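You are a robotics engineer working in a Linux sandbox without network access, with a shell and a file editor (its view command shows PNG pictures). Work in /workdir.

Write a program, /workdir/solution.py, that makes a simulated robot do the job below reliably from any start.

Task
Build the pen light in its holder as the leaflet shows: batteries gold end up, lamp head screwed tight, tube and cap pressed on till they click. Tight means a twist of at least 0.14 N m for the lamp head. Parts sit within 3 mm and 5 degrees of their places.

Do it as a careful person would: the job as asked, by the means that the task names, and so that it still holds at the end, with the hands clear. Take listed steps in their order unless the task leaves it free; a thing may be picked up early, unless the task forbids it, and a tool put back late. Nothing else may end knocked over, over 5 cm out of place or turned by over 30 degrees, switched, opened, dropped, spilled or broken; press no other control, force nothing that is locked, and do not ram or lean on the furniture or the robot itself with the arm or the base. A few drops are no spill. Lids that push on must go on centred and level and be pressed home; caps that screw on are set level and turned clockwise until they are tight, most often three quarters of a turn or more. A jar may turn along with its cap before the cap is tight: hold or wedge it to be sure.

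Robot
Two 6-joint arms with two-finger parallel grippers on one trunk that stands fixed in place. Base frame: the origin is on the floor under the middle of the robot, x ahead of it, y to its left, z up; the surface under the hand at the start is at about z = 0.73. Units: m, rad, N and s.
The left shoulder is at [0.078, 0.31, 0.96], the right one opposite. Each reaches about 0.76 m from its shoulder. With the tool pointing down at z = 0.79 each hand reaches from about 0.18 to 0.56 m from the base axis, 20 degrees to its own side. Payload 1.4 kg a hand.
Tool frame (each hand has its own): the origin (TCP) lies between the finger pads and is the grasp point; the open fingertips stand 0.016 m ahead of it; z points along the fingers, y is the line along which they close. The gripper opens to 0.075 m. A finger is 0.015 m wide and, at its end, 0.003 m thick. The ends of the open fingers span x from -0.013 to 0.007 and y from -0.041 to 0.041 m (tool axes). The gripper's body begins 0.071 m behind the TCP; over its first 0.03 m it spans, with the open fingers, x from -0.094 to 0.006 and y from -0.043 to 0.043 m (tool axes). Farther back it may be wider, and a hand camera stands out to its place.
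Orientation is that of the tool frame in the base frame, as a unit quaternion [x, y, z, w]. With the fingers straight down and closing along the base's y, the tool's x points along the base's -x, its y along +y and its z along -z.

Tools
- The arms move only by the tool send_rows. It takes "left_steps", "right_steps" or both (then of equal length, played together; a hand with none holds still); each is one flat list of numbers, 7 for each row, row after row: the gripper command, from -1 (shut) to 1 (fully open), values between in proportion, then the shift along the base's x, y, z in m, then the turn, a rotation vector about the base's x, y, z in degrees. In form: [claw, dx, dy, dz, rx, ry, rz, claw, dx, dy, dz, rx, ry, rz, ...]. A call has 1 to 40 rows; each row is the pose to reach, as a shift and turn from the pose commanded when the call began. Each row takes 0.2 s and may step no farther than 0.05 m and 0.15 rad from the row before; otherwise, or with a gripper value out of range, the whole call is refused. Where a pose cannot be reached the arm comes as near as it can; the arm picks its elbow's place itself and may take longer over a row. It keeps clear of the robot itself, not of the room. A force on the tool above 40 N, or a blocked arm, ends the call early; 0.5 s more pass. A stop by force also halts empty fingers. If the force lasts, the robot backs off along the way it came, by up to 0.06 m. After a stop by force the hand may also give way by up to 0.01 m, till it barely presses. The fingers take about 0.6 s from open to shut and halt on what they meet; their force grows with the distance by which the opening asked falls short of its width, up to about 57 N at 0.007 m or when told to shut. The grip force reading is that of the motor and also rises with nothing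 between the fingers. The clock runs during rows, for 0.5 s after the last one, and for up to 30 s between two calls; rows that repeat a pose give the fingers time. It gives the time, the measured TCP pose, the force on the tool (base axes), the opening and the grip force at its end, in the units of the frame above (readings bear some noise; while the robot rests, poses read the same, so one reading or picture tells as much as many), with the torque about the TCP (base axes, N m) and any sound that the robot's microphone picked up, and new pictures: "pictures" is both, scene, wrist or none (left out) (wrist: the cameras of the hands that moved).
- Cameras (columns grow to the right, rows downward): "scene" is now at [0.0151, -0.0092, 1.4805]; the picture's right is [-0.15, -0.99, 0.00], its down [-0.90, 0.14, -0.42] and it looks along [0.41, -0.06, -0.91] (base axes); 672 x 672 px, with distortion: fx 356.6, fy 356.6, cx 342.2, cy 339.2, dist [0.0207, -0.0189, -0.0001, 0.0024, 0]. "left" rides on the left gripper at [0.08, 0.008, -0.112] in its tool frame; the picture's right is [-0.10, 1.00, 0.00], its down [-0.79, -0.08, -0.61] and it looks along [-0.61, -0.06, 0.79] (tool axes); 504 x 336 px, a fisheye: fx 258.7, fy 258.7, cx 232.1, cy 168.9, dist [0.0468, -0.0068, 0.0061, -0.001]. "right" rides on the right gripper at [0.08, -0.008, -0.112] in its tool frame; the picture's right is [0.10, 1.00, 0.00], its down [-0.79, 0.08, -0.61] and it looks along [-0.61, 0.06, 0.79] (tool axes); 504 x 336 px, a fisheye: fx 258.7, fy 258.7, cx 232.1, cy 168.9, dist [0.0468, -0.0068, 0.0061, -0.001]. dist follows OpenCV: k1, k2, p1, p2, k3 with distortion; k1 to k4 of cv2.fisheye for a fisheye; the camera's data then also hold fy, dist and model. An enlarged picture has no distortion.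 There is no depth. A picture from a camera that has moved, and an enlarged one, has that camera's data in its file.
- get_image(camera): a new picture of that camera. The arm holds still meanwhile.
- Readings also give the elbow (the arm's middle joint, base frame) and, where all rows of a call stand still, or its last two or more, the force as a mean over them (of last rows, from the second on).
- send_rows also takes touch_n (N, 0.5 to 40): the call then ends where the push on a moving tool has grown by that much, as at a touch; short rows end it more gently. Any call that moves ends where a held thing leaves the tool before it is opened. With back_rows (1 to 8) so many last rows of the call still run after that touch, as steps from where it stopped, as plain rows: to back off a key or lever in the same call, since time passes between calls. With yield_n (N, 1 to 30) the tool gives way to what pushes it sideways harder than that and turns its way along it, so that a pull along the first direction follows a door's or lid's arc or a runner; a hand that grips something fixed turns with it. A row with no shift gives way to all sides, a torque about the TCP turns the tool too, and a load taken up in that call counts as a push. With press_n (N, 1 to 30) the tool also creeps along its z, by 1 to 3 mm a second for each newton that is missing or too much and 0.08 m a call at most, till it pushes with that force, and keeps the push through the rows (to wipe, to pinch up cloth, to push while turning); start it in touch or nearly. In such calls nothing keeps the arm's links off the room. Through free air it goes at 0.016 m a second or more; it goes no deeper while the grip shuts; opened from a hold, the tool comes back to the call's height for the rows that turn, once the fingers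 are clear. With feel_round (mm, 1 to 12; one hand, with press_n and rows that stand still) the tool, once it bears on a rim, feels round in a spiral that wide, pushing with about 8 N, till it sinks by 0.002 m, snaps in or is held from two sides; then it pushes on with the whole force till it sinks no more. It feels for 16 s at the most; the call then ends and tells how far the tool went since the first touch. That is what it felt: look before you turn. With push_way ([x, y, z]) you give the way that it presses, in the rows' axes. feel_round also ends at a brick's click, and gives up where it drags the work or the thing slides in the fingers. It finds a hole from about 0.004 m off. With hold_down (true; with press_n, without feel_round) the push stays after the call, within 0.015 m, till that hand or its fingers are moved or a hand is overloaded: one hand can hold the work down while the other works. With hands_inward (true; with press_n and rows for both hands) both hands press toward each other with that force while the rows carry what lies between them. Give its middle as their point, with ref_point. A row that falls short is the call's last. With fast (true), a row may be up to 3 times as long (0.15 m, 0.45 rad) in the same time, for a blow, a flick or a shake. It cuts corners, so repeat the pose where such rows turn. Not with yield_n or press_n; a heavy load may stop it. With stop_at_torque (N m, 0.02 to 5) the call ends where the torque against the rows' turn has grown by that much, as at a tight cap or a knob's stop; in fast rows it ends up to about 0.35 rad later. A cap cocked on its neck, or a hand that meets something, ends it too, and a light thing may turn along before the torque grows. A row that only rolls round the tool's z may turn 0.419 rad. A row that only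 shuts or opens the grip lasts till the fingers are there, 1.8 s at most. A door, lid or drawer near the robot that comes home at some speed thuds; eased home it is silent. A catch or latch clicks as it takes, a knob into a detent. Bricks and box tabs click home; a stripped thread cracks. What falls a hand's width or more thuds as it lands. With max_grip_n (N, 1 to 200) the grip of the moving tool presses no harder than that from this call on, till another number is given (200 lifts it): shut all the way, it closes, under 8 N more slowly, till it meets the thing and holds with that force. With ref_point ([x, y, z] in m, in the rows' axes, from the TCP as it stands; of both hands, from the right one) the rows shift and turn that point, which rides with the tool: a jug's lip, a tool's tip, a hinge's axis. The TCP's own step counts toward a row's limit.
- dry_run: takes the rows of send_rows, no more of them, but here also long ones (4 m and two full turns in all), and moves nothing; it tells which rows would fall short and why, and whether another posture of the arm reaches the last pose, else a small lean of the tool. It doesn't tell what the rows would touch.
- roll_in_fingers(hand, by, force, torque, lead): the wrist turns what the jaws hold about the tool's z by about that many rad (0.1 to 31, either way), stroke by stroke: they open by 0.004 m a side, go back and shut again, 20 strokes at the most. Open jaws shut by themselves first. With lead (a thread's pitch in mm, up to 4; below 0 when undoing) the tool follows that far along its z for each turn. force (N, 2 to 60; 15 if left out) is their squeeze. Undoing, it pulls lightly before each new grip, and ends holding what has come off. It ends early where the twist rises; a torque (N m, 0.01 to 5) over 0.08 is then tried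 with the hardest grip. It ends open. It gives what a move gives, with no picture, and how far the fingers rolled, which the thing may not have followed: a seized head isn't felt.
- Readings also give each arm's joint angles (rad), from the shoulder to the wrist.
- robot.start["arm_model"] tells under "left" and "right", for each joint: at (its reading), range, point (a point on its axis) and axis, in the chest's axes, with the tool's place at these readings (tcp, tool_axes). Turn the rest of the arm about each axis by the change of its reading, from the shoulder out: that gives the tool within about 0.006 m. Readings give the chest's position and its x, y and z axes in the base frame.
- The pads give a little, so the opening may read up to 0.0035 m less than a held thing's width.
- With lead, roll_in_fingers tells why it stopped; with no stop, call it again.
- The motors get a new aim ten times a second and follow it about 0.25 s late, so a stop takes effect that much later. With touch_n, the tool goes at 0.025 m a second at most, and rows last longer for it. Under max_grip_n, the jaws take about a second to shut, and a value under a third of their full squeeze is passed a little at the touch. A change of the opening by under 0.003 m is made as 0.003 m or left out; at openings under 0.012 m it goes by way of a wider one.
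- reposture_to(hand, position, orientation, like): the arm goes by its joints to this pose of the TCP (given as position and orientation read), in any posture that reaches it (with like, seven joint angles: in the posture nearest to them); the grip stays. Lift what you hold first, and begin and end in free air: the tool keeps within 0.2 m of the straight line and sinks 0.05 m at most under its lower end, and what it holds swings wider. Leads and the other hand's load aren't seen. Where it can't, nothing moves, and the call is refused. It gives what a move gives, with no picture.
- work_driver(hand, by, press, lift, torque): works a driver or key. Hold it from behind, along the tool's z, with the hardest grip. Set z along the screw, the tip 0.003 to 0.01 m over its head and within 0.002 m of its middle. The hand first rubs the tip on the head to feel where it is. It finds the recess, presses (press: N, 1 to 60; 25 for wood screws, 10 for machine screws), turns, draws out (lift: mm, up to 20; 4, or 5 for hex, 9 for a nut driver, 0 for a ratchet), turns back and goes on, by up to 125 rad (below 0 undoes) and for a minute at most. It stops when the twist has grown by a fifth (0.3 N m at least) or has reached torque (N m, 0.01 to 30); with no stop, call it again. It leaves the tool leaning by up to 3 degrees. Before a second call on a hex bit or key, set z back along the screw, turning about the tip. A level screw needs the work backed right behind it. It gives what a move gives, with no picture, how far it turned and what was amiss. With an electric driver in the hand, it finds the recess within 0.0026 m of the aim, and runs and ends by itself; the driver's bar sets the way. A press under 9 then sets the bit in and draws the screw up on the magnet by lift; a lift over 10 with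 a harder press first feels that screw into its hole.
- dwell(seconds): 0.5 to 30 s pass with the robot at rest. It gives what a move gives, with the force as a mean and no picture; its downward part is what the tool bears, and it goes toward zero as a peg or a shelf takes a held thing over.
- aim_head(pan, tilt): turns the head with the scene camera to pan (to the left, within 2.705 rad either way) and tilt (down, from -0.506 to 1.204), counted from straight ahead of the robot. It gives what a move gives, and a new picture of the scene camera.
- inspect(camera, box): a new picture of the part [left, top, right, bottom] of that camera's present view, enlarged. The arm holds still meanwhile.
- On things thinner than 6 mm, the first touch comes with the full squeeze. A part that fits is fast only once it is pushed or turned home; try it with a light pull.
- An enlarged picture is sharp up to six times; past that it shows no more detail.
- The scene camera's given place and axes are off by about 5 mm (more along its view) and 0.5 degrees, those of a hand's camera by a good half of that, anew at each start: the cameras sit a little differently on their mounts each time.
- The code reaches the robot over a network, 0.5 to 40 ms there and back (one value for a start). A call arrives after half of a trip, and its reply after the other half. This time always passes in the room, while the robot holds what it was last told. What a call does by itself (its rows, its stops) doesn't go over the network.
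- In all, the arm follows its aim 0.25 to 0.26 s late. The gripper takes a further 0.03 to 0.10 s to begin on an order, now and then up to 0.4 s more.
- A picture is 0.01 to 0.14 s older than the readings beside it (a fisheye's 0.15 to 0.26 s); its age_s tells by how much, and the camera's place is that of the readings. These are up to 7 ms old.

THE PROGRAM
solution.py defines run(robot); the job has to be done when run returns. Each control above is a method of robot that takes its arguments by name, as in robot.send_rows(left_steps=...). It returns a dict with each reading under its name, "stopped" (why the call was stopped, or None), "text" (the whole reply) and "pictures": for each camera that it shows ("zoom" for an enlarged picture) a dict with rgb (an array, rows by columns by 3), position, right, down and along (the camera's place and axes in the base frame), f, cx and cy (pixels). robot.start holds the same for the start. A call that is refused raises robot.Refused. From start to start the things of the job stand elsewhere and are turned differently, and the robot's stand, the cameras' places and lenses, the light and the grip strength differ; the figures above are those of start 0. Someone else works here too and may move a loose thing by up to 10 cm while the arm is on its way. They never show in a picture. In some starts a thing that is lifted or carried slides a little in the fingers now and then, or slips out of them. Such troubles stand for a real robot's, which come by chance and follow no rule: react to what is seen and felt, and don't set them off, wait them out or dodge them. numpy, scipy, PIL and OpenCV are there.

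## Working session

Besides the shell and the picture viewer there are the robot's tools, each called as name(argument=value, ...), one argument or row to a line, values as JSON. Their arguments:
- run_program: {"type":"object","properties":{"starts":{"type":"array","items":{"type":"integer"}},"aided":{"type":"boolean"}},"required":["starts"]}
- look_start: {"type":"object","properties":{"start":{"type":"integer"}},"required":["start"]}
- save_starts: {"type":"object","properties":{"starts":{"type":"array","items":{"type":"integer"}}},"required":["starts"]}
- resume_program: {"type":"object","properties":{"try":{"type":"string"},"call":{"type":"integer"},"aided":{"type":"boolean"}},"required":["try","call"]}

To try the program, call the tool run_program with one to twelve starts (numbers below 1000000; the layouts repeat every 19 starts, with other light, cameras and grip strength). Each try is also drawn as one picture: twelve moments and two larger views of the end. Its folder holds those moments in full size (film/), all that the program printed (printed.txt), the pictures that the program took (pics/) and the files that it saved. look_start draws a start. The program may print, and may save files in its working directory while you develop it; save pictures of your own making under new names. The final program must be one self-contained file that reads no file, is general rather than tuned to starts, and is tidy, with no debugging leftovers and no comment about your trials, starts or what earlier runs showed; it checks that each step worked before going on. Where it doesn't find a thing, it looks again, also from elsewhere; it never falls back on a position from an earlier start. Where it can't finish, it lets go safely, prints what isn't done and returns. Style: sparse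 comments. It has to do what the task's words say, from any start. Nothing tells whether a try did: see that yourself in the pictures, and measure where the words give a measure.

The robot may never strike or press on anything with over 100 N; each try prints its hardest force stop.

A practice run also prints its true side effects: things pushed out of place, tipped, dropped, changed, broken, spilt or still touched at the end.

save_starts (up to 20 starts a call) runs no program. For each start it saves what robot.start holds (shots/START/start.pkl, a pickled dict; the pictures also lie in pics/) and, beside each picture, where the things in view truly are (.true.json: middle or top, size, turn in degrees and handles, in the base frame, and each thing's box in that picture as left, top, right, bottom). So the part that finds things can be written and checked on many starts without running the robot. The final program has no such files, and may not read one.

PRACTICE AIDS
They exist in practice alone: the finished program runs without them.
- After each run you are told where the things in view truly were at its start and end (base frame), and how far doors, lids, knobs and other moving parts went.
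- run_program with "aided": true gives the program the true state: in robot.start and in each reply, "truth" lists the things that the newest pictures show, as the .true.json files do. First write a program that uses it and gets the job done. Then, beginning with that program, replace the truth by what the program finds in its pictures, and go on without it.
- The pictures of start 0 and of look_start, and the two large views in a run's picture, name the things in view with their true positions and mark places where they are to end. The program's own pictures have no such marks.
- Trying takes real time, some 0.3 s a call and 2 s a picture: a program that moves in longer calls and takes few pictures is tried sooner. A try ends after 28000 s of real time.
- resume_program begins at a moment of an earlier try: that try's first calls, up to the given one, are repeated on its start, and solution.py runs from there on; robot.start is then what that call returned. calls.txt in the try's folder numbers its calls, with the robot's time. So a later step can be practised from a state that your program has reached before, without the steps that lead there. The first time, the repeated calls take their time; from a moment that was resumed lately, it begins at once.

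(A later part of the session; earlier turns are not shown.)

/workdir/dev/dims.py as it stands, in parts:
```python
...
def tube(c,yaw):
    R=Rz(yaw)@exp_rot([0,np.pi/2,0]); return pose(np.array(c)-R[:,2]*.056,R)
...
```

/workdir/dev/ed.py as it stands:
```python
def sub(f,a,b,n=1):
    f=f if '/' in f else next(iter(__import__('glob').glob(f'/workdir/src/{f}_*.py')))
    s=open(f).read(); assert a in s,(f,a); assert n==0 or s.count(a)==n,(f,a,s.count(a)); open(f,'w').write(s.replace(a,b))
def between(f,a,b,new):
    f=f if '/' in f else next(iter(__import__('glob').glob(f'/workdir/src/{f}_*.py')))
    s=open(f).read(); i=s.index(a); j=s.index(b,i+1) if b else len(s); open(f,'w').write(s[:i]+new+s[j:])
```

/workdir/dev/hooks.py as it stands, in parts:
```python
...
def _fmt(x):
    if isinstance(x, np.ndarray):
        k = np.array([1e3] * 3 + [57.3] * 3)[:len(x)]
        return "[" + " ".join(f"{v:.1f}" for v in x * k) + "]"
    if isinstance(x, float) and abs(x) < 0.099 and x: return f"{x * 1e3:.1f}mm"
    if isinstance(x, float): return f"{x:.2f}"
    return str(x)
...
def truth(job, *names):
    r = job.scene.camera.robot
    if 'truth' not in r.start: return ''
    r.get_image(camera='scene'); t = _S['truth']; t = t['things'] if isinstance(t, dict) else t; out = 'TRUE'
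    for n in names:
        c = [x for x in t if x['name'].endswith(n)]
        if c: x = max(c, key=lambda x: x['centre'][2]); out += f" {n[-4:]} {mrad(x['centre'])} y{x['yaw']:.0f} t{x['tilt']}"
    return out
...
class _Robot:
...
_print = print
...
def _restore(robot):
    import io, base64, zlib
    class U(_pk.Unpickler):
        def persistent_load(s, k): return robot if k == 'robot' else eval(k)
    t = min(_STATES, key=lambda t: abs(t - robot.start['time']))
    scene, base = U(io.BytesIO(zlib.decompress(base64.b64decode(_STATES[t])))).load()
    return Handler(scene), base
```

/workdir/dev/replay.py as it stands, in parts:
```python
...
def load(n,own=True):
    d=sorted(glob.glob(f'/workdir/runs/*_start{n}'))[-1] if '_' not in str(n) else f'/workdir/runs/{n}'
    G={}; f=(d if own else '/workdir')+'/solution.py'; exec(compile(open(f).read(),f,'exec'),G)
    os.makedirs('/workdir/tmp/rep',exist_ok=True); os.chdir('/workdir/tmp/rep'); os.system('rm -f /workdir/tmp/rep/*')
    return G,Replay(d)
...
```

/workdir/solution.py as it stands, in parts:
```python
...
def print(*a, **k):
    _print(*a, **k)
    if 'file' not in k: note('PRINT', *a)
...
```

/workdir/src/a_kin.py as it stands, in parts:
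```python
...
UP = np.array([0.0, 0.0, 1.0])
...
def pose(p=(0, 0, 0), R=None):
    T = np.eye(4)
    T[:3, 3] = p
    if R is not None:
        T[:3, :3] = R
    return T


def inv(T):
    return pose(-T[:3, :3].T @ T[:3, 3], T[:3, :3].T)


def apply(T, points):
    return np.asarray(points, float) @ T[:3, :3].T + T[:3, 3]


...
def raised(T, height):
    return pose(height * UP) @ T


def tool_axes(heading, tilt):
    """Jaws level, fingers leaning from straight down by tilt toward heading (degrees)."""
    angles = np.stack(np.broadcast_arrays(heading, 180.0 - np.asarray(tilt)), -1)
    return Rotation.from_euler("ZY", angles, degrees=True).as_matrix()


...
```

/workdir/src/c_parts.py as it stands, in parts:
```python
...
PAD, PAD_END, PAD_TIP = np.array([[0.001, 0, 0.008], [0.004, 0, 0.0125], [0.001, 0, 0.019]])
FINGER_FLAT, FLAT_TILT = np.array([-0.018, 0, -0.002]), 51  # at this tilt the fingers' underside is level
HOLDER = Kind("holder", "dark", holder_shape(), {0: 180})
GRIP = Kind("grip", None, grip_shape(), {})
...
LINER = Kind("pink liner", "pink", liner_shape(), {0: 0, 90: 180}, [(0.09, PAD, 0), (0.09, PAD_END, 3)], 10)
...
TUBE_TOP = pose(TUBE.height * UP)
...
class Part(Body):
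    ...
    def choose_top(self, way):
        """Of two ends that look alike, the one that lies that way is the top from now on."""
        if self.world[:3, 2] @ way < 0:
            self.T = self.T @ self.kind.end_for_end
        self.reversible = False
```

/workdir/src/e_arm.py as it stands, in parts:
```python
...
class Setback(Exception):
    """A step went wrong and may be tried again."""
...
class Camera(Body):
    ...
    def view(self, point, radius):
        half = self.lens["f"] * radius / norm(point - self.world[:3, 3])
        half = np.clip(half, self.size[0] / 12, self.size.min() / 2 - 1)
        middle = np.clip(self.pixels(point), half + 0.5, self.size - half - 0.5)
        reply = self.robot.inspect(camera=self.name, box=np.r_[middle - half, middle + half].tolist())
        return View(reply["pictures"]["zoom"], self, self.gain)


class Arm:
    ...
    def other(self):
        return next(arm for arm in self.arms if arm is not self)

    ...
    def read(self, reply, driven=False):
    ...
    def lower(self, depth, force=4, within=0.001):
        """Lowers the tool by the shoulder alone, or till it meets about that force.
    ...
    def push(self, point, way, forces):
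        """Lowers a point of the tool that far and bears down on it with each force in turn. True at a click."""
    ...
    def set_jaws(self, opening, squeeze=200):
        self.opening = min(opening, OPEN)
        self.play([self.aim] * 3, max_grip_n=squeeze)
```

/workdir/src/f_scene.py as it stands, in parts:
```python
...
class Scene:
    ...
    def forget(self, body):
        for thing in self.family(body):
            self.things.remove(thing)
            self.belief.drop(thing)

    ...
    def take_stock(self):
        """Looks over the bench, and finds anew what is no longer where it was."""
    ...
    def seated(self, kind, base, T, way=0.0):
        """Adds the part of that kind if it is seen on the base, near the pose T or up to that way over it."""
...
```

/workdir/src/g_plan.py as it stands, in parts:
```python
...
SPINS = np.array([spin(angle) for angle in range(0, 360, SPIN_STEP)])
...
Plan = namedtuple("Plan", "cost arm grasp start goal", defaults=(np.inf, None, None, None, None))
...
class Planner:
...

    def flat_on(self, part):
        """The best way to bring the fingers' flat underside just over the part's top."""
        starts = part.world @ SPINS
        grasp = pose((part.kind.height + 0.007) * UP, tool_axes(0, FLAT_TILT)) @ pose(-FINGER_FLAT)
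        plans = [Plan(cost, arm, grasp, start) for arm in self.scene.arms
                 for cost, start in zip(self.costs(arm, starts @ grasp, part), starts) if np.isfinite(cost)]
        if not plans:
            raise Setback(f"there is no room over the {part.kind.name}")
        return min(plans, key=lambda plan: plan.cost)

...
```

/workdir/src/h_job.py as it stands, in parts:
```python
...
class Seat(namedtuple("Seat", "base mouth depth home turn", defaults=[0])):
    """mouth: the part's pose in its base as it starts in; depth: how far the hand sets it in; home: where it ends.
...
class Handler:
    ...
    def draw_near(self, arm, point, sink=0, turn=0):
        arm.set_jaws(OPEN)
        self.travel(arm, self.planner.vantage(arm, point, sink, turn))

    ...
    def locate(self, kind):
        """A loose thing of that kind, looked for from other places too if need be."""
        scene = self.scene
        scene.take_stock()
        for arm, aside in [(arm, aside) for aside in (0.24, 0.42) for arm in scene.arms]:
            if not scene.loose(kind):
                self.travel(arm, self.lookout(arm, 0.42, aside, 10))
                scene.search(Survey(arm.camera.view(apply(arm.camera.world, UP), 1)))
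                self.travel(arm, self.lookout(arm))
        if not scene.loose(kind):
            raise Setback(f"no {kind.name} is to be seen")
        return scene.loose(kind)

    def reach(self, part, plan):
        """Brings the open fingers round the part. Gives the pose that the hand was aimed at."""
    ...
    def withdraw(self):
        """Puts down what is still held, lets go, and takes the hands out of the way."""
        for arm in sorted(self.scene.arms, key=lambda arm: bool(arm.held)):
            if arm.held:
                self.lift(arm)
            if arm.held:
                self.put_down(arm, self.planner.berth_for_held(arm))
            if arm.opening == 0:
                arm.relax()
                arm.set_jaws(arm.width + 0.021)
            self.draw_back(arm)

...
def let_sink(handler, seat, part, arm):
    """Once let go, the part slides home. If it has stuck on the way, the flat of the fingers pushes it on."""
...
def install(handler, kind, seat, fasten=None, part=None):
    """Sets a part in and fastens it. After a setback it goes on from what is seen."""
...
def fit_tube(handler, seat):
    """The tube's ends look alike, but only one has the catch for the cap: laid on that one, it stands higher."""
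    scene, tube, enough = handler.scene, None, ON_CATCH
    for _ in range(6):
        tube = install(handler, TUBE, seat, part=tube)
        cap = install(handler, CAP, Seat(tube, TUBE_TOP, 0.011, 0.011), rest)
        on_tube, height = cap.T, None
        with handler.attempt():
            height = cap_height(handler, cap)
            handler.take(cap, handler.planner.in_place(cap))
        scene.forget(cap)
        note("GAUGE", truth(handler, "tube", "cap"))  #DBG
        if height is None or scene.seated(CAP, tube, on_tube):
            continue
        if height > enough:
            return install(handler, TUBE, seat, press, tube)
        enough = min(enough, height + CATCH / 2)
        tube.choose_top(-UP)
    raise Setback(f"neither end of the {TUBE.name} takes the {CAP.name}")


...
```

```bash
cd /workdir && dev/t 75 1088 1200 | cut -c1-220
```

```text
1088s GAUGE TRUE tube [535, 0, 890] y-72 t180 cap [402, 242, 739] y52 t0
1088s v82 l tube 0.80/473 0.26/68 [-0.1 -2.4 -9.2] * REJECTED
1088s v83 r tube 0.79/502 0.21/68 [-0.1 -0.4 7.4] * REJECTED
1088s v84 s tube 0.89/534 0.15/68 [1.1 0.1 9.9] REJECTED | seated False [0.0 0.0 101.0] [0.0 0.0] | PLAN clear tube - left 0.5 -96 [400, 296, 747]
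1102s v85 l tube 0.79/271 [1.1 1.7 -0.2] * 
1106s v86 l tube 0.88/306 [0.0 0.3 -0.9] | [0.3 1.0] 8.1 0.40 | grasp error [0.2 1.1 -1.6 -0.1 -0.1 -0.1] | width 33.3
1113s v87 l tube 0.88/286 [-0.1 0.2 -0.5] | in hand [1.0 0.1 -0.6 0.0 -0.1 -0.3]
1123s v88 l tube 0.83/286 [0.0 0.0 -0.0] * | [9.5 2.2] 14.6 2.90 | [9.5 2.1] 16.2 3.00 | [8.0 1.7] 15.7 2.50 | [7.2 1.7] 15.9 2.10 | try clear tube [746.3 218.7 746.9] 0:0.74/0.60
1169s v89 s tube 0.87/330 [1.8 -12.3 0.2] | found clear tube [742.8 209.0 746.9] 90 1 | try end cap [399.1 246.1 739.5] 0:-0.21/0.65 1:0.94/0.96 -1:0.30/0.96
1169s v90 s cap 0.97/64 [-1.6 -0.5 -0.1] | found end cap [397.7 245.6 739.5] 0 1 | PLAN clear tube - - | PRINT Looking again: the clear tube can't be reached. | try clear tube [745.8 219.3 746.9] 0:0.70/0.61
1169s v91 s tube 0.85/330 [1.8 -11.0 0.1] | found clear tube [742.3 210.3 746.9] 90 1 | PLAN clear tube - - | PRINT Looking again: the clear tube can't be reached. | try clear tube [745.1 221.4 746.9] 0:0.70/0.61
1169s v92 s tube 0.85/330 [2.1 -11.3 0.2] | found clear tube [741.8 211.7 746.8] 90 1 | PLAN clear tube - - | PRINT Looking again: the clear tube can't be reached. | try clear tube [744.4 225.6 746.9] 0:0.68/0.61
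1169s v93 s tube 0.84/330 [2.0 -14.2 0.1] | found clear tube [741.2 213.1 746.8] 90 1 | PLAN clear tube - - | PRINT Looking again: the clear tube can't be reached. | try clear tube [743.6 224.2 746.9] 0:0.70/0.60
1169s v94 s tube 0.85/330 [2.2 -11.2 0.1] | found clear tube [740.8 214.2 746.8] 90 1 | PLAN clear tube - - | PRINT Looking again: the clear tube can't be reached. | try clear tube [743.1 226.6 746.9] 0:0.65/0.60
1169s v95 s tube 0.83/330 [2.8 -13.1 0.1] | found clear tube [740.4 215.2 746.9] 90 1 | PLAN clear tube - - | PRINT Looking again: the clear tube can't be reached. | try clear tube [742.7 226.7 746.9] 0:0.70/0.61
1169s v96 s tube 0.85/330 [2.1 -11.6 0.1] | found clear tube [740.1 216.2 746.8] 90 1 | PLAN clear tube - - | PRINT Looking again: the clear tube can't be reached. | PRINT Stopped: the clear tube could not be fitted. Not
```

```bash
cd /workdir && W=500 dev/m2 75:88 75:90 && grep -n "" runs/084_start75/log.txt | sed -n '/1123s/,/1169s/p' | head -12 | cut -c1-200
```

```text
262:1123s    v88 l tube 0.83/286 [0.0 0.0 -0.0] * 
263:1128s   miss [9.5 2.2] above 14.6mm lean 2.90
264:1132s   miss [9.5 2.1] above 16.2mm lean 3.00
265:1136s   miss [8.0 1.7] above 15.7mm lean 2.50
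266:1140s   miss [7.2 1.7] above 15.9mm lean 2.10
267:1169s try clear tube [746.3 218.7 746.9] 0:0.74/0.60
```

View /workdir/tmp/a.png

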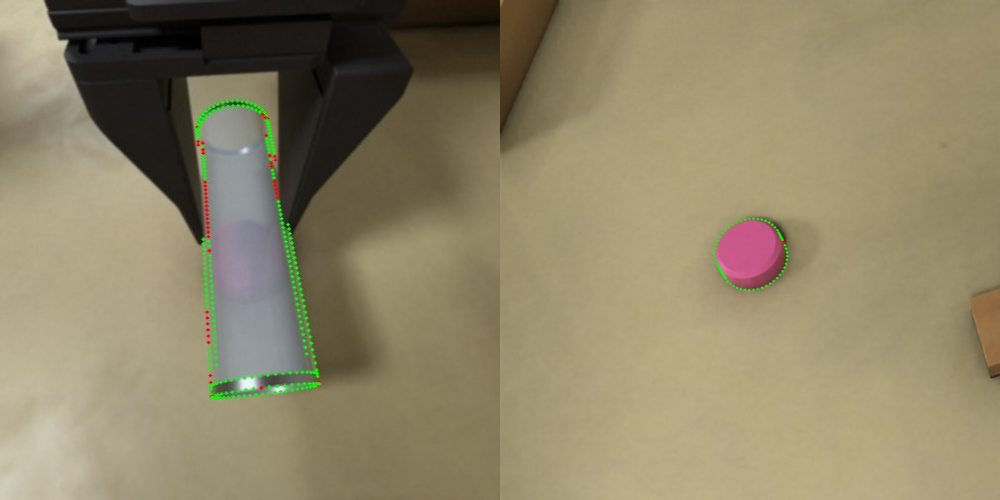

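```bash
cd /workdir && cat dev/exp22.py dev/exp25.py; for r in 094_start77 095_start51; do echo == $r; head -40 runs/$r/log.txt | cut -c1-160; done; ls tmp/state_*let_sink*
```

```text
WIGGLE = 9 * np.sin(np.linspace(0, 2 * np.pi, 13)[1:])
def run(robot):
    robot=_Robot(robot); H,(tube,part,arm)=_restore(robot); S=H.scene; S.distances=S.distances.astype(np.float32)
    T=lambda s: _print(s, truth(H,'pink liner','tube'))
    seat=Seat(tube, TUBE_TOP, 0.07, 0.104, turn=22)
    try:
        if arm:
            H.draw_back(arm.other); arm.turn(arm.hand.T, seat.base.world[:3, 3], WIGGLE)
            H.withdraw(); S.forget(part); part=S.seated(LINER,tube,raised(seat.mouth,-seat.home),0.034)
        T('start')
        install(H,LINER,seat,let_sink,part); T('end')
    except Exception: _print(_tb.format_exc()[-100:])

def run(robot):
    robot=_Robot(robot); H,(tube,part,arm)=_restore(robot); S=H.scene; S.distances=S.distances.astype(np.float32)
    ims=[]
    def T(s):
        _print(s, truth(H,'pink liner','tube')[5:], _fmt(apply(inv(tube.world @ TUBE_TOP) @ arm.hand.T, FINGERTIP)), arm.reply[arm.side+'_ft_force'])
        v=arm.other.camera.view(apply(tube.world,TUBE_TOP[:3,3]),0.045); im=np.clip(v.rgb,0,255).astype(np.uint8)
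        ims.append(cv2.resize(np.ascontiguousarray(im[::-1,::-1]),(420,420)))
    seat=Seat(tube, TUBE_TOP, 0.07, 0.104, turn=22)
    try:
        arm.relax(); arm.set_jaws(wide_enough(LINER))
        H.withdraw(); S.forget(part); part=S.seated(LINER,tube,raised(seat.mouth,-seat.home),0.034)
        plan = H.planner.from_above(part); arm=plan.arm
        H.reach(part, plan._replace(grasp=raised(plan.grasp,0.002)))
        H.draw_near(arm.other, apply(tube.world,TUBE_TOP[:3,3]))
        arm.set_jaws(2 * part.kind.radius - 0.004); T('over')
        top=apply(part.world, part.kind.height*UP)[2]
        point=apply(arm.hand.T, FINGERTIP)
        start = arm.q + arm.sag
        start[1] += arm.friction[1] - max(point[2]-top,0) / arm.rates(point)[2, 1]
        lean = 1.12 * arm.lean(arm.q, FINGERTIP, 1); last=0
        for force in (10,20):
            try: arm.play(start + np.outer([*np.arange(last,force+1,2),force,force,force], lean))
            except Setback as e: _print(str(e)[:70])
            last=force; T(force)
    except Exception: _print(_tb.format_exc()[-400:])
    _Image.fromarray(np.hstack(ims)).save('push.png')
== 094_start77
2094s    v1 l iner 0.83/372 [1.0 -0.8 -0.6] * 
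2098s    v2 l iner 0.85/196 [1.2 1.4 0.1]  
2098s   miss [0.5 1.7] above 7.3mm lean 0.50
2102s   miss [0.0 1.0] above 7.3mm lean 0.30
2107s grasp error [0.1 0.8 0.5 0.1 -0.2 0.2]
2113s pressed 16 [-1.7 0.5 -20.3]
2113s sink [2.0 -0.8 12.0] TRUE iner [537, -1, 900] y-142 t1 tube [536, -1, 889] y19 t1
2125s    v3 l tube 0.25/419 0.38/196 [8.8 4.1 30.2] * REJECTED
2125s    v4 r tube 0.38/320 0.23/86 [1.3 1.4 -43.7] * REJECTED
2125s    v5 s tube 0.34/516 0.09/196 [-0.1 0.2 22.5]  REJECTED
2125s seated False [0.0 0.0 8.0] [0.0 0.0]
2125s try pink liner [740.4 -123.8 744.0] -0:-0.51/0.34 1:-0.77/0.28
2125s try pink liner [706.9 111.8 780.0] 0:-0.43/0.25 1:-0.44/0.29
2125s try pink liner [774.4 -87.3 744.0] 0:-0.37/0.25
2125s try pink liner [791.7 123.1 744.0] 0:-0.37/0.29
2125s try pink liner [699.5 -76.7 744.0] -0:-0.74/0.29
2160s PRINT Looking again: no pink liner is to be seen.
2160s    v6 l tube 0.28/412 0.46/196 [6.5 12.9 29.2] * REJECTED
2160s    v7 r tube 0.36/327 0.31/95 [2.0 0.8 -46.3] * REJECTED
2160s    v8 s tube 0.36/538 0.11/196 [-1.2 0.8 26.6]  REJECTED
2160s seated False [0.0 0.0 8.0] [0.0 0.0]
2160s try pink liner [740.4 -123.8 744.0] -0:-0.56/0.34 1:-0.76/0.28
2160s try pink liner [706.9 111.8 780.0] 0:-0.35/0.26 1:-0.50/0.29
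2160s try pink liner [774.6 -100.9 744.0] 0:-0.60/0.26
2160s try pink liner [791.7 123.1 744.0] 0:-0.36/0.29
2160s try pink liner [716.9 -64.2 744.0] -0:-0.70/0.28
2197s PRINT Looking again: no pink liner is to be seen.
2197s    v9 l tube 0.35/416 0.48/196 [5.2 3.0 28.0] * REJECTED
2197s    v10 r tube 0.39/320 0.34/93 [1.3 1.2 -44.4] * REJECTED
2197s    v11 s tube 0.37/524 0.09/196 [-0.3 0.3 23.0]  REJECTED
2197s seated False [0.0 0.0 8.0] [0.0 0.0]
2197s try pink liner [740.4 -123.8 744.0] -0:-0.51/0.34 1:-0.77/0.28
2197s try pink liner [791.7 123.1 744.0] 0:-0.38/0.29
2197s try pink liner [774.4 -87.3 744.0] 0:-0.42/0.26
2197s try pink liner [706.9 111.8 780.0] 1:-0.48/0.29
2197s try pink liner [716.9 -64.2 744.0] -0:-0.67/0.27
2233s PRINT Looking again: no pink liner is to be seen.
2233s    v12 l tube 0.33/443 0.47/196 [4.1 12.8 24.9] * REJECTED
2233s    v13 r tube 0.36/321 0.32/98 [2.0 0.1 -43.5] * REJECTED
2233s    v14 s tube 0.38/538 0.12/196 [-1.8 0.8 26.8]  REJECTED
== 095_start51
1243s    v1 l tube 0.84/509 0.93/196 [1.1 2.4 36.0] * 
1243s    v2 r tube 0.80/518 0.94/196 [1.1 -0.7 -0.5] * 
1243s    v3 s tube 0.87/539 0.95/196 [-0.0 0.3 0.1]  
1243s seated True [-0.1 0.9 44.1] [-0.8 -0.2]
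1251s    v4 r iner 0.88/314 [-0.4 -0.4 -1.4]  
1255s    v5 r iner 0.92/144 [1.1 0.4 0.9] * 
1255s   miss [2.0 -0.8] above 3.1mm lean 0.90
1259s   miss [0.8 -0.2] above 3.9mm lean 1.10
1263s grasp error [0.9 -0.2 2.0 0.0 0.8 -0.0]
1268s pressed 16 [-1.9 -0.9 -27.3]
1268s sink [-0.6 1.3 31.0] TRUE iner [536, -149, 921] y-170 t0 tube [536, -150, 889] y-129 t0
1280s    v6 l tube 0.26/458 0.39/124 [-1.3 -1.4 -52.8] * REJECTED
1280s    v7 r tube 0.27/401 0.30/138 [23.0 -2.1 33.9] * REJECTED
1280s    v8 s tube 0.24/510 0.05/196 [0.3 0.3 3.6]  REJECTED
1280s seated False [0.0 0.0 8.0] [0.0 0.0]
1280s try pink liner [782.3 -246.8 780.0] 0:-0.68/0.33 1:-0.63/0.33
1280s try pink liner [792.4 -210.4 744.0] -0:-0.81/0.27
1316s PRINT Looking again: no pink liner is to be seen.
1316s    v9 l tube 0.25/460 0.40/123 [-2.1 -0.6 -53.5] * REJECTED
1316s    v10 r tube 0.24/399 0.32/124 [26.0 -6.3 35.4] * REJECTED
1316s    v11 s tube 0.24/510 0.05/196 [0.5 0.3 2.9]  REJECTED
1316s seated False [0.0 0.0 8.0] [0.0 0.0]
1316s try pink liner [782.3 -246.8 780.0] 1:-0.65/0.33
1316s try pink liner [789.6 -233.5 744.0] -0:-0.70/0.29
1348s PRINT Looking again: no pink liner is to be seen.
1348s    v12 l tube 0.25/460 0.42/123 [-0.8 -0.3 -53.1] * REJECTED
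1348s    v13 r tube 0.24/360 0.32/151 [23.2 -7.6 30.8] * REJECTED
1348s    v14 s tube 0.24/511 0.05/196 [0.1 0.1 4.3]  REJECTED
1348s seated False [0.0 0.0 8.0] [0.0 0.0]
1348s try pink liner [811.7 -256.1 744.0] -0:-0.71/0.33 1:-0.71/0.24
1348s try pink liner [789.6 -233.5 744.0] -0:-0.72/0.29
1380s PRINT Looking again: no pink liner is to be seen.
1380s    v15 l tube 0.26/470 0.40/124 [-1.3 0.0 -53.5] * REJECTED
1380s    v16 r tube 0.27/403 0.31/125 [27.5 -4.8 33.7] * REJECTED
1380s    v17 s tube 0.25/510 0.05/196 [0.7 0.1 2.6]  REJECTED
1380s seated False [0.0 0.0 8.0] [0.0 0.0]
1380s try pink liner [782.3 -246.8 780.0] 0:-0.69/0.33 1:-0.65/0.33
1380s try pink liner [792.4 -210.4 744.0] -0:-0.81/0.27
1411s PRINT Looking again: no pink liner is to be seen.
1411s    v18 l tube 0.26/471 0.41/124 [-1.6 -0.9 -52.3] * REJECTED
tmp/state_073_start51_let_sink1.py
tmp/state_084_start77_let_sink1.py
tmp/state_084_start77_let_sink2.py
```

```bash
cd /workdir && cat > dev/an30.py <<'E'
import pickle,sys,numpy as np
f=open(sys.argv[1]+'/replies.pkl','rb'); st=pickle.load(f); n=0
t0,t1=float(sys.argv[2]),float(sys.argv[3])
while True:
    try: name,k,r=pickle.load(f)
    except EOFError: break
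    n+=1
    if name=='send_rows' and t0<=r['time']<=t1:
        s='left' if 'left_steps' in k else 'right'
        print(n,round(r['time']),s[0],len(k[s+'_steps'])//7,'cmd',round((k[s+'_steps'][0]+1)*37.5,1),'w',round(r[s+'_width']*1e3,1),'gf',r[s+'_grasp_force'],np.round(np.array(r[s+'_position'])*1e3,1),r[s+'_ft_force'],r['stopped'] or '')
E
python3 dev/an30.py runs/094_start77 0 1e9 | head -32; python3 dev/an30.py runs/095_start51 0 1e9 | head -40; sed -n '/^def let_sink/,/^def install/p' runs/084_start77/solution.py
```

```text
2 2087 l 3 cmd 48.2 w 48.0 gf 0.0 [275.8 375.7 996.2] [1.4, 2.0, -0.1] 
3 2094 l 31 cmd 48.2 w 48.0 gf 0.0 [535.   12.3 957.6] [-0.5, 1.4, -0.1] 
5 2096 l 5 cmd 48.2 w 48.0 gf 0.0 [535.9  10.4 951.3] [0.8, -0.3, 1.0] 
6 2098 l 7 cmd 48.2 w 48.0 gf 0.0 [536.8  10.7 932.1] [0.0, -0.1, 1.8] 
8 2102 l 18 cmd 48.2 w 48.0 gf 0.1 [537.2  11.2 932.6] [0.6, -1.5, 1.2] 
9 2104 l 6 cmd 48.2 w 48.0 gf 0.0 [537.2  11.2 931.1] [-2.3, 0.6, 0.7] 
10 2105 l 6 cmd 48.2 w 48.0 gf 0.0 [537.1  11.4 927.8] [-0.8, 0.1, 0.8] 
11 2107 l 6 cmd 48.2 w 48.0 gf 0.1 [536.6  11.2 924.9] [-0.8, 0.4, 1.0] 
12 2108 l 3 cmd 14.1 w 32.4 gf 56.8 [536.6  11.1 924.9] [-1.3, 1.4, 0.8] 
13 2113 l 19 cmd 14.1 w 32.4 gf 57.3 [538.7  10.3 924.5] [-3.8, 2.0, 5.0] 
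15 2116 l 11 cmd 14.1 w 32.4 gf 56.9 [538.6   9.8 951.9] [1.5, -0.2, -3.1] 
16 2117 l 3 cmd 14.1 w 32.4 gf 56.7 [535.   12.  958.5] [-0.7, 0.2, -3.5] 
17 2123 l 30 cmd 14.1 w 32.4 gf 56.5 [274.4 375.8 992. ] [1.7, 1.3, -0.1] 
18 2125 l 3 cmd 14.1 w 32.4 gf 56.8 [275.9 374.4 993.4] [2.1, 2.0, -0.5] 
28 2133 l 14 cmd 14.1 w 32.4 gf 56.9 [404.2 243.6 987.2] [-2.8, 0.5, -3.2] 
30 2136 l 14 cmd 14.1 w 32.4 gf 57.2 [275.2 376.9 993.2] [1.7, 1.0, 0.3] 
31 2138 l 3 cmd 14.1 w 32.4 gf 57.1 [276.4 375.8 993.8] [2.8, 0.7, -1.2] 
32 2141 r 13 cmd 21.0 w 21.0 gf 0.1 [ 414.8 -239.2  985.8] [-3.3, -1.2, -1.9] 
34 2145 r 14 cmd 21.0 w 21.0 gf 0.0 [ 282.7 -380.4  994.1] [2.1, 0.3, 0.7] 
35 2148 l 12 cmd 14.1 w 32.4 gf 56.9 [404.6 417.  985.8] [-3.9, -0.8, -3.0] 
36 2149 l 3 cmd 14.1 w 32.4 gf 57.0 [407.2 417.5 988.1] [-3.2, -0.9, -3.0] 
38 2152 l 12 cmd 14.1 w 32.4 gf 57.3 [280.4 380.3 994. ] [1.3, 2.1, 0.0] 
39 2153 l 3 cmd 14.1 w 32.4 gf 57.0 [277.8 376.3 994.8] [1.9, 1.5, -0.8] 
40 2156 r 12 cmd 21.0 w 21.0 gf 0.1 [ 409.7 -417.9  987.6] [-3.9, 0.3, -1.4] 
42 2160 r 12 cmd 21.0 w 21.0 gf 0.1 [ 285.4 -382.6  992.3] [1.4, -0.1, 0.9] 
52 2168 l 14 cmd 14.1 w 32.4 gf 57.8 [404.2 244.8 988. ] [-4.7, 1.0, -3.3] 
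54 2172 l 14 cmd 14.1 w 32.4 gf 57.1 [275.1 377.4 992.4] [2.1, 1.6, -1.1] 
55 2175 r 13 cmd 21.0 w 21.0 gf 0.1 [ 415.1 -242.2  987.8] [-3.5, -2.0, -1.7] 
57 2178 r 14 cmd 21.0 w 21.0 gf 0.0 [ 282.3 -380.2  991.7] [2.3, -0.6, 0.6] 
58 2182 l 12 cmd 14.1 w 32.4 gf 57.1 [404.4 414.1 986.1] [-3.5, -1.6, -3.0] 
59 2183 l 3 cmd 14.1 w 32.4 gf 57.3 [407.9 415.6 989.1] [-3.1, -0.4, -2.7] 
61 2186 l 12 cmd 14.1 w 32.4 gf 57.2 [279.2 379.2 990.8] [1.0, 2.2, -1.2] 
1 1222 l 10 cmd 75.0 w 75.0 gf 0.1 [447.2 -51.9 977.9] [-1.2, 0.0, -2.5] 
2 1228 l 28 cmd 75.0 w 75.0 gf 0.0 [296.2 388.5 996.5] [2.5, 1.9, 1.4] 
3 1232 r 16 cmd 0.0 w 27.2 gf 13.5 [ 532.6 -153.1  966.8] [3.3, 0.4, 1.5] 
4 1233 r 3 cmd 0.0 w 27.2 gf 13.0 [ 532.2 -152.3  966.6] [1.3, 0.0, 1.2] 
5 1235 r 3 cmd 48.2 w 48.3 gf 0.0 [ 532.2 -152.2  966.6] [-0.4, 0.4, -0.4] 
6 1237 r 10 cmd 48.2 w 48.3 gf 0.0 [ 532.3 -151.1 1001.5] [-4.4, -0.5, -1.8] 
7 1243 r 23 cmd 48.2 w 48.3 gf 0.0 [ 283.2 -377.3  994.6] [1.9, -0.7, 1.1] 
12 1246 r 3 cmd 48.2 w 48.3 gf 0.1 [ 283.3 -377.3  994.6] [2.1, -1.4, 1.7] 
13 1251 r 23 cmd 48.2 w 48.3 gf 0.1 [ 528.4 -152.   994.3] [0.0, 0.3, 0.8] 
15 1253 r 5 cmd 48.2 w 48.3 gf 0.2 [ 527.8 -154.6  984.5] [-0.3, 0.7, 1.0] 
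16 1255 r 7 cmd 48.2 w 48.3 gf 0.1 [ 527.3 -151.8  963.5] [0.9, -0.3, 0.6] 
18 1259 r 18 cmd 48.2 w 48.3 gf 0.0 [ 529.1 -153.2  964.9] [0.9, 0.6, -0.1] 
19 1261 r 6 cmd 48.2 w 48.3 gf 0.1 [ 529.  -152.8  963.5] [-0.6, 0.0, 0.9] 
20 1263 r 6 cmd 48.2 w 48.3 gf 0.1 [ 528.9 -152.7  958.7] [-1.3, 0.0, 0.1] 
21 1264 r 3 cmd 14.1 w 26.7 gf 52.3 [ 528.9 -152.6  958.7] [-1.4, 0.2, 0.6] 
22 1268 r 19 cmd 14.1 w 26.7 gf 52.5 [ 530.8 -152.5  953. ] [-3.7, -1.2, 4.7] 
24 1271 r 11 cmd 14.1 w 26.7 gf 51.8 [ 530.2 -152.2  984.5] [-0.5, 0.0, -3.6] 
25 1272 r 3 cmd 14.1 w 26.7 gf 51.8 [ 530.4 -152.5  986. ] [-0.1, 0.6, -3.6] 
26 1278 r 23 cmd 14.1 w 26.7 gf 52.2 [ 280.7 -379.1  991. ] [2.3, -0.3, -1.3] 
27 1279 r 3 cmd 14.1 w 26.7 gf 52.2 [ 281.3 -378.6  991.4] [0.9, -2.6, -0.8] 
28 1280 r 3 cmd 14.1 w 26.7 gf 52.0 [ 282.1 -376.9  992.8] [1.7, -1.7, -0.6] 
35 1286 l 14 cmd 75.0 w 75.0 gf 0.1 [430.9 236.3 993.3] [-3.7, 1.5, -1.7] 
37 1290 l 13 cmd 75.0 w 75.0 gf 0.1 [297.2 389.7 995.9] [2.3, 0.6, 1.3] 
38 1294 r 14 cmd 14.1 w 26.7 gf 52.4 [ 413.1 -237.5  987.8] [-4.0, -0.7, -3.1] 
39 1295 r 3 cmd 14.1 w 26.7 gf 51.8 [ 410.1 -240.1  988.6] [-3.7, -1.1, -2.9] 
41 1298 r 14 cmd 14.1 w 26.7 gf 52.5 [ 284.1 -381.4  991.8] [1.9, -0.7, 0.1] 
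42 1299 r 3 cmd 14.1 w 26.7 gf 51.8 [ 284.9 -380.4  992.9] [1.9, -1.6, 0.8] 
43 1302 l 11 cmd 75.0 w 75.0 gf 0.0 [432.3 421.3 993.2] [-3.6, -1.2, -2.0] 
45 1305 l 11 cmd 75.0 w 75.0 gf 0.0 [296.  388.3 996.8] [1.8, 1.8, -0.3] 
46 1309 r 12 cmd 14.1 w 26.7 gf 52.1 [ 412.9 -414.   987.8] [-3.3, 1.5, -3.3] 
47 1310 r 3 cmd 14.1 w 26.7 gf 51.8 [ 412.  -415.6  988.2] [-3.5, 1.0, -1.7] 
48 1311 r 3 cmd 14.1 w 26.7 gf 52.1 [ 411.3 -415.6  988.3] [-3.8, 0.7, -2.8] 
50 1314 r 12 cmd 14.1 w 26.7 gf 52.0 [ 282.8 -379.3  991.4] [0.9, -1.7, 0.0] 
51 1315 r 3 cmd 14.1 w 26.7 gf 52.3 [ 284.2 -378.   992.6] [1.5, -0.8, -1.4] 
52 1316 r 3 cmd 14.1 w 26.7 gf 51.8 [ 284.7 -378.4  993.1] [1.6, -1.4, -0.5] 
59 1322 l 13 cmd 75.0 w 75.0 gf 0.0 [428.  235.6 992.2] [-3.4, 0.3, -2.3] 
61 1326 l 13 cmd 75.0 w 75.0 gf 0.1 [297.4 389.9 997.4] [1.9, 0.5, 1.1] 
62 1330 r 14 cmd 14.1 w 26.7 gf 51.5 [ 412.3 -238.8  988.5] [-4.1, -0.8, -3.1] 
63 1331 r 3 cmd 14.1 w 26.7 gf 52.2 [ 411.4 -239.4  988.3] [-3.8, -1.6, -3.6] 
65 1334 r 14 cmd 14.1 w 26.7 gf 52.0 [ 283.8 -380.3  992.6] [1.4, -1.3, 0.1] 
def let_sink(handler, seat, part, arm):
    """Lets go, and feels whether the part has slid down. Where it binds, turns it on stroke by stroke."""
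    if part.T[2, 3] < seat.mouth[2, 3] - seat.home + 0.003:
        return
    arm = arm or handler.return_to(part)
    handler.draw_back(arm.other)
    start = arm.hand.T
    for count in range(10):
        arm.relax()
        arm.set_jaws(wide_enough(part.kind))
        if count:
            arm.glide(start)
        arm.set_jaws(0, part.kind.squeeze)
        note("sink", arm.width, gap(start, arm.hand.T), truth(handler, "pink liner", "tube"))  #DBG
        if arm.width < part.kind.radius:
            return
        if arm.width > part.kind.radius + seat.base.kind.radius:
            start = raised(start, 0.004)  # the fingers are on the base
        else:
            arm.turn(arm.hand.T, seat.base.world[:3, 3], np.linspace(0, -seat.turn, 8)[1:])
    raise Setback(f"the {part.kind.name} doesn't slide down")


def install(handler, kind, seat, fasten=None, part=None):
```

```bash
cd /workdir && sed -n '/def from_above/,/def vantage/p' runs/091_start77/solution.py; cat dev/ed.py; cat dev/build.py; sed -n '/^def tool_axes/,/^$/p' src/a_kin.py
```

```text
    def from_above(self, part):
        """The best way to bring the fingertips steeply over the part's top."""
        starts, best = part.world @ SPINS, Plan()
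        for arm in self.scene.arms:
            for tilt in range(15, 50, 5):
                grasp = pose((part.kind.height + 0.005) * UP, tool_axes(0, tilt)) @ pose(-FINGERTIP)
                costs = self.costs(arm, starts @ grasp, part) + 0.2 * tilt
                if costs.min() < best.cost:
                    best = Plan(costs.min(), arm, grasp, starts[costs.argmin()])
        if not best.arm:
            raise Setback(f"there is no room over the {part.kind.name}")
        note("above", best.arm.side, best.cost + 0.0, np.degrees(np.arccos(-best.grasp[2, 2])))  #DBG
        return best

    def vantage(self, arm, point, sink, turn):
def sub(f,a,b,n=1):
    f=f if '/' in f else next(iter(__import__('glob').glob(f'/workdir/src/{f}_*.py')))
    s=open(f).read(); assert a in s,(f,a); assert n==0 or s.count(a)==n,(f,a,s.count(a)); open(f,'w').write(s.replace(a,b))
def between(f,a,b,new):
    f=f if '/' in f else next(iter(__import__('glob').glob(f'/workdir/src/{f}_*.py')))
    s=open(f).read(); i=s.index(a); j=s.index(b,i+1) if b else len(s); open(f,'w').write(s[:i]+new+s[j:])
import glob,sys,re
s=''.join(open(f).read() for f in sorted(glob.glob('/workdir/src/*.py')))
if 'final' in sys.argv: s=''.join(l for l in s.splitlines(True) if '#DBG' not in l)
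else:
    s+=open('/workdir/dev/hooks.py').read()
    s=s.replace('''def note(*a): print(f"{_S['t']:.0f}s", *map(_fmt, a))''','''def note(*a): print(f"{_S['t']:.0f}s", *map(_fmt, a), file=open('log.txt', 'a'))''')
    for f in sys.argv[1:]: s+=open(f).read()
compile(s,'s','exec'); open('/workdir/solution.py','w').write(s); print(len(s.splitlines()),'lines')
def tool_axes(heading, tilt):
    """Jaws level, fingers leaning from straight down by tilt toward heading (degrees)."""
    angles = np.stack(np.broadcast_arrays(heading, 180.0 - np.asarray(tilt)), -1)
    return Rotation.from_euler("ZY", angles, degrees=True).as_matrix()
```

```bash
cd /workdir && cat > tmp/e.py <<'E'
exec(open('dev/ed.py').read())
sub('c','''FINGER_FLAT, FLAT_TILT = np.array([-0.018, 0, -0.002]), 51  # at this tilt the fingers' underside is level\n''','')
between('g','    def flat_on','    def vantage','''    def from_above(self, part):
        """The best way to bring the fingertips just over the middle of the part's top."""
        starts, plans = part.world @ SPINS, []
        for arm, tilt in product(self.scene.arms, (20, 30, 40)):
            grasp = pose((part.kind.height + 0.006) * UP, tool_axes(0, tilt)) @ pose(-PAD_TIP)
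            costs = self.costs(arm, starts @ grasp, part) + 0.1 * tilt
            plans += [Plan(cost, arm, grasp, start) for cost, start in zip(costs, starts) if np.isfinite(cost)]
        if not plans:
            raise Setback(f"there is no room over the {part.kind.name}")
        return min(plans, key=lambda plan: plan.cost)

''')
between('h','def let_sink','def install','''def let_sink(handler, seat, part, arm):
    """Once let go, the part slides home. If it has stuck on the way, the fingertips push it on by its mouth."""
    if arm or part.T[2, 3] < seat.mouth[2, 3] - seat.home + 0.003:
        return
    plan = handler.planner.from_above(part)
    handler.reach(part, plan)
    arm = plan.arm
    arm.set_jaws(0.012, part.kind.squeeze)
    if arm.width > 0.016:
        raise Setback(f"the fingers are not clear of the {part.kind.name}")
    SHOT(arm, "over")  #DBG
    arm.lower(0.03)
    SHOT(arm, "lowered")  #DBG
    arm.push(apply(arm.hand.T, PAD), 0, [20])
    SHOT(arm, "pushed")  #DBG
    arm.set_jaws(0.002)


''')
sub('h','''            if arm.opening == 0:
''','''            if arm.width > arm.opening + 0.002:
''')
sub('h','''for arm, aside in [(arm, aside) for aside in (0.24, 0.42) for arm in scene.arms]:''','''for aside, arm in product((0.24, 0.42), scene.arms):''')
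sub('h','''        tube.choose_top(-UP)
''','''        tube.choose_top(-UP)
        scene.take_stock()
''')
E
python3 tmp/e.py; head -20 src/a_kin.py
```

```text
"""Builds the pen light in its holder: batteries, lamp head, tube, liner, cap.

Parts are found by fitting their outlines to pictures, and each fit also refines the calibration of the arms
and cameras. One hand sets a part in while both hands' cameras watch. Each step is checked, and done again
from a fresh look if it went wrong.
"""

from collections import namedtuple
from contextlib import contextmanager, suppress
from functools import lru_cache

import cv2
import numpy as np
from scipy import ndimage
from scipy.spatial import ConvexHull
from scipy.spatial.transform import Rotation

UP = np.array([0.0, 0.0, 1.0])
TABLE = 0.73
SIDES = ("left", "right")
```

```bash
cd /workdir && cat > tmp/e.py <<'E'
exec(open('dev/ed.py').read())
sub('a','from functools import lru_cache\n','from functools import lru_cache\nfrom itertools import product\n')
E
python3 tmp/e.py
cat >> dev/hooks.py <<'E'
def SHOT(arm, s): pass
E
cat > dev/exp26.py <<'E'

def run(robot):
    global SHOT
    robot=_Robot(robot); H,(tube,part,arm)=_restore(robot); S=H.scene; S.distances=S.distances.astype(np.float32)
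    T=lambda s: _print(s, truth(H,'pink liner','tube')); ims=[]
    def SHOT(arm,s):
        if s=='over': H.draw_near(arm.other, apply(tube.world,TUBE_TOP[:3,3]), 0.03)
        _print(s, truth(H,'pink liner','tube')[5:], _fmt(apply(inv(tube.world @ TUBE_TOP) @ arm.hand.T, PAD_TIP)), arm.width)
        v=arm.other.camera.view(apply(tube.world,TUBE_TOP[:3,3]),0.045); im=np.clip(v.rgb,0,255).astype(np.uint8)
        ims.append(cv2.resize(np.ascontiguousarray(im[::-1,::-1]),(420,420)))
        _Image.fromarray(np.hstack(ims[:3])).save('push.png')
        if len(ims)>8: raise RuntimeError('enough')
    seat=Seat(tube, TUBE_TOP, 0.07, 0.104, turn=22)
    try:
        if arm:
            H.withdraw(); S.forget(part); part=S.seated(LINER,tube,raised(seat.mouth,-seat.home),0.034)
        T('start')
        install(H,LINER,seat,let_sink,part); T('end')
    except Exception: _print(_tb.format_exc()[-100:])
E
python3 dev/build.py tmp/state_*_let_sink?.py dev/exp26.py
```

```text
1995 lines
```

resume_program(
  try="084_start77",
  call=1000,
  aided=true,
)

```text
start 77: the program ran to its end; ended at 2152 s after 37 calls; force stops 0; side effects: none; picture: runs/096_start77/film.png
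truly, at the start (base frame, m): slim battery middle [0.383, 0.116, 0.757], turned -73.0 degrees; slim battery middle [0.394, 0.077, 0.757], turned -73.0 degrees; slim battery middle [0.406, 0.039, 0.757], turned -73.0 degrees; pink liner middle [0.563, -0.323, 0.78], turned 175.0 degrees; lamp head middle [0.523, 0.13, 0.748], turned -32.0 degrees; clear tube middle [0.548, -0.12, 0.747], turned -70.0 degrees; end cap middle [0.399, -0.115, 0.739], turned -66.0 degrees; battery block middle [0.394, 0.077, 0.739], turned -73.0 degrees; pen light grip middle [0.535, 0.0, 0.777], turned -90.0 degrees; blue liner middle [0.49, -0.23, 0.79], turned -90.0 degrees; small parcel middle [0.575, -0.48, 0.76], turned 7.0 degrees; small parcel middle [0.555, 0.47, 0.76], turned -6.0 degrees; peg block middle [0.535, -0.23, 0.744], turned -90.0 degrees
truly, at the end (base frame, m): pink liner middle [0.535, 0.0, 0.891], turned -141.0 degrees; lamp head middle [0.535, 0.0, 0.827], turned -45.0 degrees; clear tube middle [0.535, 0.0, 0.889], turned 19.0 degrees; end cap middle [0.321, -0.083, 0.739], turned -39.0 degrees; blue liner middle [0.49, -0.23, 0.79], turned -90.0 degrees; small parcel middle [0.555, 0.47, 0.76], turned -6.0 degrees; small parcel middle [0.575, -0.48, 0.76], turned 7.0 degrees; peg block middle [0.535, -0.23, 0.744], turned -90.0 degrees; battery block middle [0.396, 0.077, 0.739], turned -73.0 degrees
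start TRUE iner [536, 0, 900] y-141 t1 tube [535, 0, 889] y19 t0
over iner [536, 0, 900] y-141 t1 tube [535, 0, 889] y19 t0 [-0.3 1.7 9.6] 0.012
lowered iner [540, -3, 901] y-141 t2 tube [539, -3, 889] y19 t2 [10.8 -5.3 -2.9] 0.0117
pushed iner [538, -1, 891] y-141 t2 tube [538, -1, 889] y19 t1 [10.2 -6.5 -10.1] 0.0114
end TRUE iner [535, 0, 891] y-141 t1 tube [535, 0, 889] y19 t0
```

View /workdir/runs/096_start77/push.png

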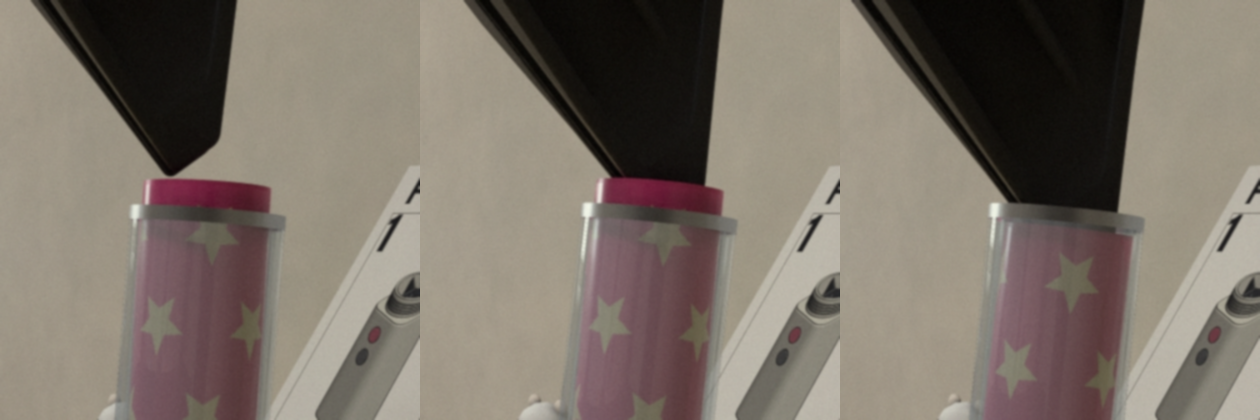

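```bash
cd /workdir && cut -c1-140 runs/096_start77/log.txt; python3 dev/an30.py runs/096_start77 0 1e9
```

```text
2093s    v1 l iner 0.76/350 [-0.7 0.3 1.7] * 
2099s    v2 l iner 0.87/196 [2.2 -1.9 -0.8]  
2099s   miss [1.6 -1.2] above 7.3mm lean 0.60
2103s   miss [0.3 -0.4] above 8.3mm lean 0.30
2108s grasp error [0.4 -0.4 1.7 -0.3 -0.2 0.1]
2113s vantage right 2.87 63.7mm 54
2128s pressed 20 [-0.5 -1.1 -7.2]
2150s    v3 l tube 0.80/401 0.85/78 [-0.4 -2.9 0.1] * 
2150s    v4 r tube 0.79/496 0.81/196 [-0.0 0.3 -0.1] * 
2150s    v5 s tube 0.87/519 0.87/196 [-0.2 0.1 0.1]  
2150s seated True [-0.4 0.6 8.3] [0.4 -0.8]
2 2087 l 3 cmd 48.2 w 48.0 gf 0.0 [275.8 375.7 996.2] [1.4, 2.0, -0.1] 
3 2093 l 28 cmd 48.2 w 48.0 gf 0.0 [531.7  14.3 992.4] [-3.9, 3.7, -2.2] 
5 2096 l 8 cmd 48.2 w 48.0 gf 0.0 [531.7  14.2 984.1] [5.3, -3.7, 1.3] 
6 2097 l 3 cmd 48.2 w 48.0 gf 0.0 [529.6  15.5 985.5] [4.9, -3.1, 2.2] 
7 2099 l 8 cmd 48.2 w 48.0 gf 0.1 [530.7  14.7 965.8] [5.8, -2.8, 1.4] 
9 2103 l 18 cmd 48.2 w 48.0 gf 0.0 [532.6  14.8 964.9] [2.4, -1.1, 0.5] 
10 2105 l 6 cmd 48.2 w 48.0 gf 0.0 [532.   14.7 962.5] [-1.4, 1.4, 0.3] 
11 2107 l 6 cmd 48.2 w 48.0 gf 0.1 [532.   15.1 961.3] [-0.8, 0.9, 1.0] 
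12 2108 l 6 cmd 48.2 w 48.0 gf 0.1 [532.1  15.1 957.1] [-1.2, 0.4, 1.4] 
13 2112 l 3 cmd 12.0 w 12.0 gf 0.1 [531.8  14.8 955.7] [-0.6, 0.0, 0.6] 
14 2113 r 3 cmd 75.0 w 75.0 gf 0.0 [ 282.2 -378.6  992.1] [0.9, -1.1, 0.5] 
15 2118 r 22 cmd 75.0 w 75.0 gf 0.1 [ 451.  -102.1  917.1] [-0.3, 0.5, 0.8] 
18 2120 l 6 cmd 12.0 w 11.7 gf 0.1 [538.2  11.1 945.2] [-2.5, -0.5, 4.7] 
19 2122 l 6 cmd 12.0 w 11.7 gf 0.1 [544.3   8.1 944.4] [-3.4, 2.9, 8.0] 
22 2128 l 23 cmd 12.0 w 11.4 gf 0.2 [542.6   6.7 935.9] [0.1, -0.3, 2.4] 
25 2129 l 3 cmd 2.0 w 0.9 gf 0.2 [542.8   6.8 936. ] [-0.2, 0.6, -0.3] 
26 2132 l 11 cmd 2.0 w 0.9 gf 0.0 [541.6   8.1 970.3] [-6.3, 3.1, -2.6] 
27 2133 l 3 cmd 2.0 w 0.9 gf 0.1 [543.7   7.2 971.8] [-5.0, 4.3, -3.1] 
28 2140 l 30 cmd 2.0 w 0.9 gf 0.1 [276.4 376.4 992.4] [0.0, -0.2, 0.7] 
29 2141 l 3 cmd 2.0 w 0.9 gf 0.0 [277.8 378.  990.5] [0.2, 0.7, 1.1] 
30 2142 l 3 cmd 2.0 w 0.9 gf 0.1 [277.5 377.5 990.6] [-0.3, 1.0, 0.5] 
31 2145 r 10 cmd 75.0 w 75.0 gf 0.1 [ 448.7 -104.   952.6] [-0.5, -0.1, -0.9] 
32 2149 r 19 cmd 75.0 w 75.0 gf 0.0 [ 281.4 -378.6  991.8] [0.7, 0.2, -1.4] 
33 2150 r 3 cmd 75.0 w 75.0 gf 0.0 [ 282.9 -380.4  995. ] [0.0, 1.6, -1.6] 
```

```bash
cd /workdir && cat > tmp/e.py <<'E'
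exec(open('dev/ed.py').read())
sub('h','arm.lower(0.03)','arm.lower(0.012)')
sub('h','arm.push(apply(arm.hand.T, PAD), 0, [20])','arm.push(apply(arm.hand.T, PAD), 0.004, [20])')
E
python3 tmp/e.py; python3 dev/build.py tmp/state_*_let_sink?.py dev/exp26.py
```

```text
1995 lines
```

resume_program(
  try="073_start51",
  call=578,
  aided=true,
)

```text
start 51: the program ran to its end; ended at 1305 s after 43 calls; force stops 0; side effects: none; picture: runs/097_start51/film.png
truly, at the start (base frame, m): slim battery middle [0.436, 0.072, 0.757], turned -73.0 degrees; slim battery middle [0.448, 0.034, 0.757], turned -73.0 degrees; slim battery middle [0.46, -0.004, 0.757], turned -73.0 degrees; pink liner middle [0.484, -0.267, 0.78], turned 175.0 degrees; lamp head middle [0.675, -0.002, 0.748], turned -102.0 degrees; clear tube middle [0.626, -0.22, 0.747], turned -153.0 degrees; end cap middle [0.463, -0.1, 0.739], turned 19.0 degrees; blue liner middle [0.49, -0.38, 0.79], turned -90.0 degrees; battery block middle [0.448, 0.034, 0.739], turned -73.0 degrees; peg block middle [0.535, -0.38, 0.744], turned -90.0 degrees; small parcel middle [0.575, -0.63, 0.76], turned 7.0 degrees; pen light grip middle [0.535, -0.15, 0.777], turned -90.0 degrees; small parcel middle [0.555, 0.32, 0.76], turned -6.0 degrees
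truly, at the end (base frame, m): pink liner middle [0.535, -0.15, 0.89], turned -174.0 degrees; lamp head middle [0.535, -0.15, 0.827], turned -118.0 degrees; clear tube middle [0.535, -0.15, 0.889], turned -130.0 degrees; end cap middle [0.366, 0.214, 0.739], turned 48.0 degrees; blue liner middle [0.49, -0.38, 0.79], turned -90.0 degrees; small parcel middle [0.555, 0.32, 0.76], turned -6.0 degrees; peg block middle [0.535, -0.38, 0.744], turned -90.0 degrees; pen light grip middle [0.535, -0.15, 0.777], turned -90.0 degrees
start TRUE iner [535, -150, 908] y-172 t1 tube [535, -150, 889] y-131 t0
over iner [535, -150, 908] y-172 t1 tube [535, -150, 889] y-131 t0 [1.8 1.6 18.2] 0.0125
lowered iner [533, -150, 908] y-172 t0 tube [533, -151, 889] y-131 t1 [1.6 1.5 4.5] 0.0125
pushed iner [532, -151, 891] y-173 t2 tube [532, -151, 889] y-130 t1 [-1.1 0.7 -15.6] 0.0095
end TRUE iner [535, -150, 890] y-174 t0 tube [535, -150, 889] y-130 t0
```

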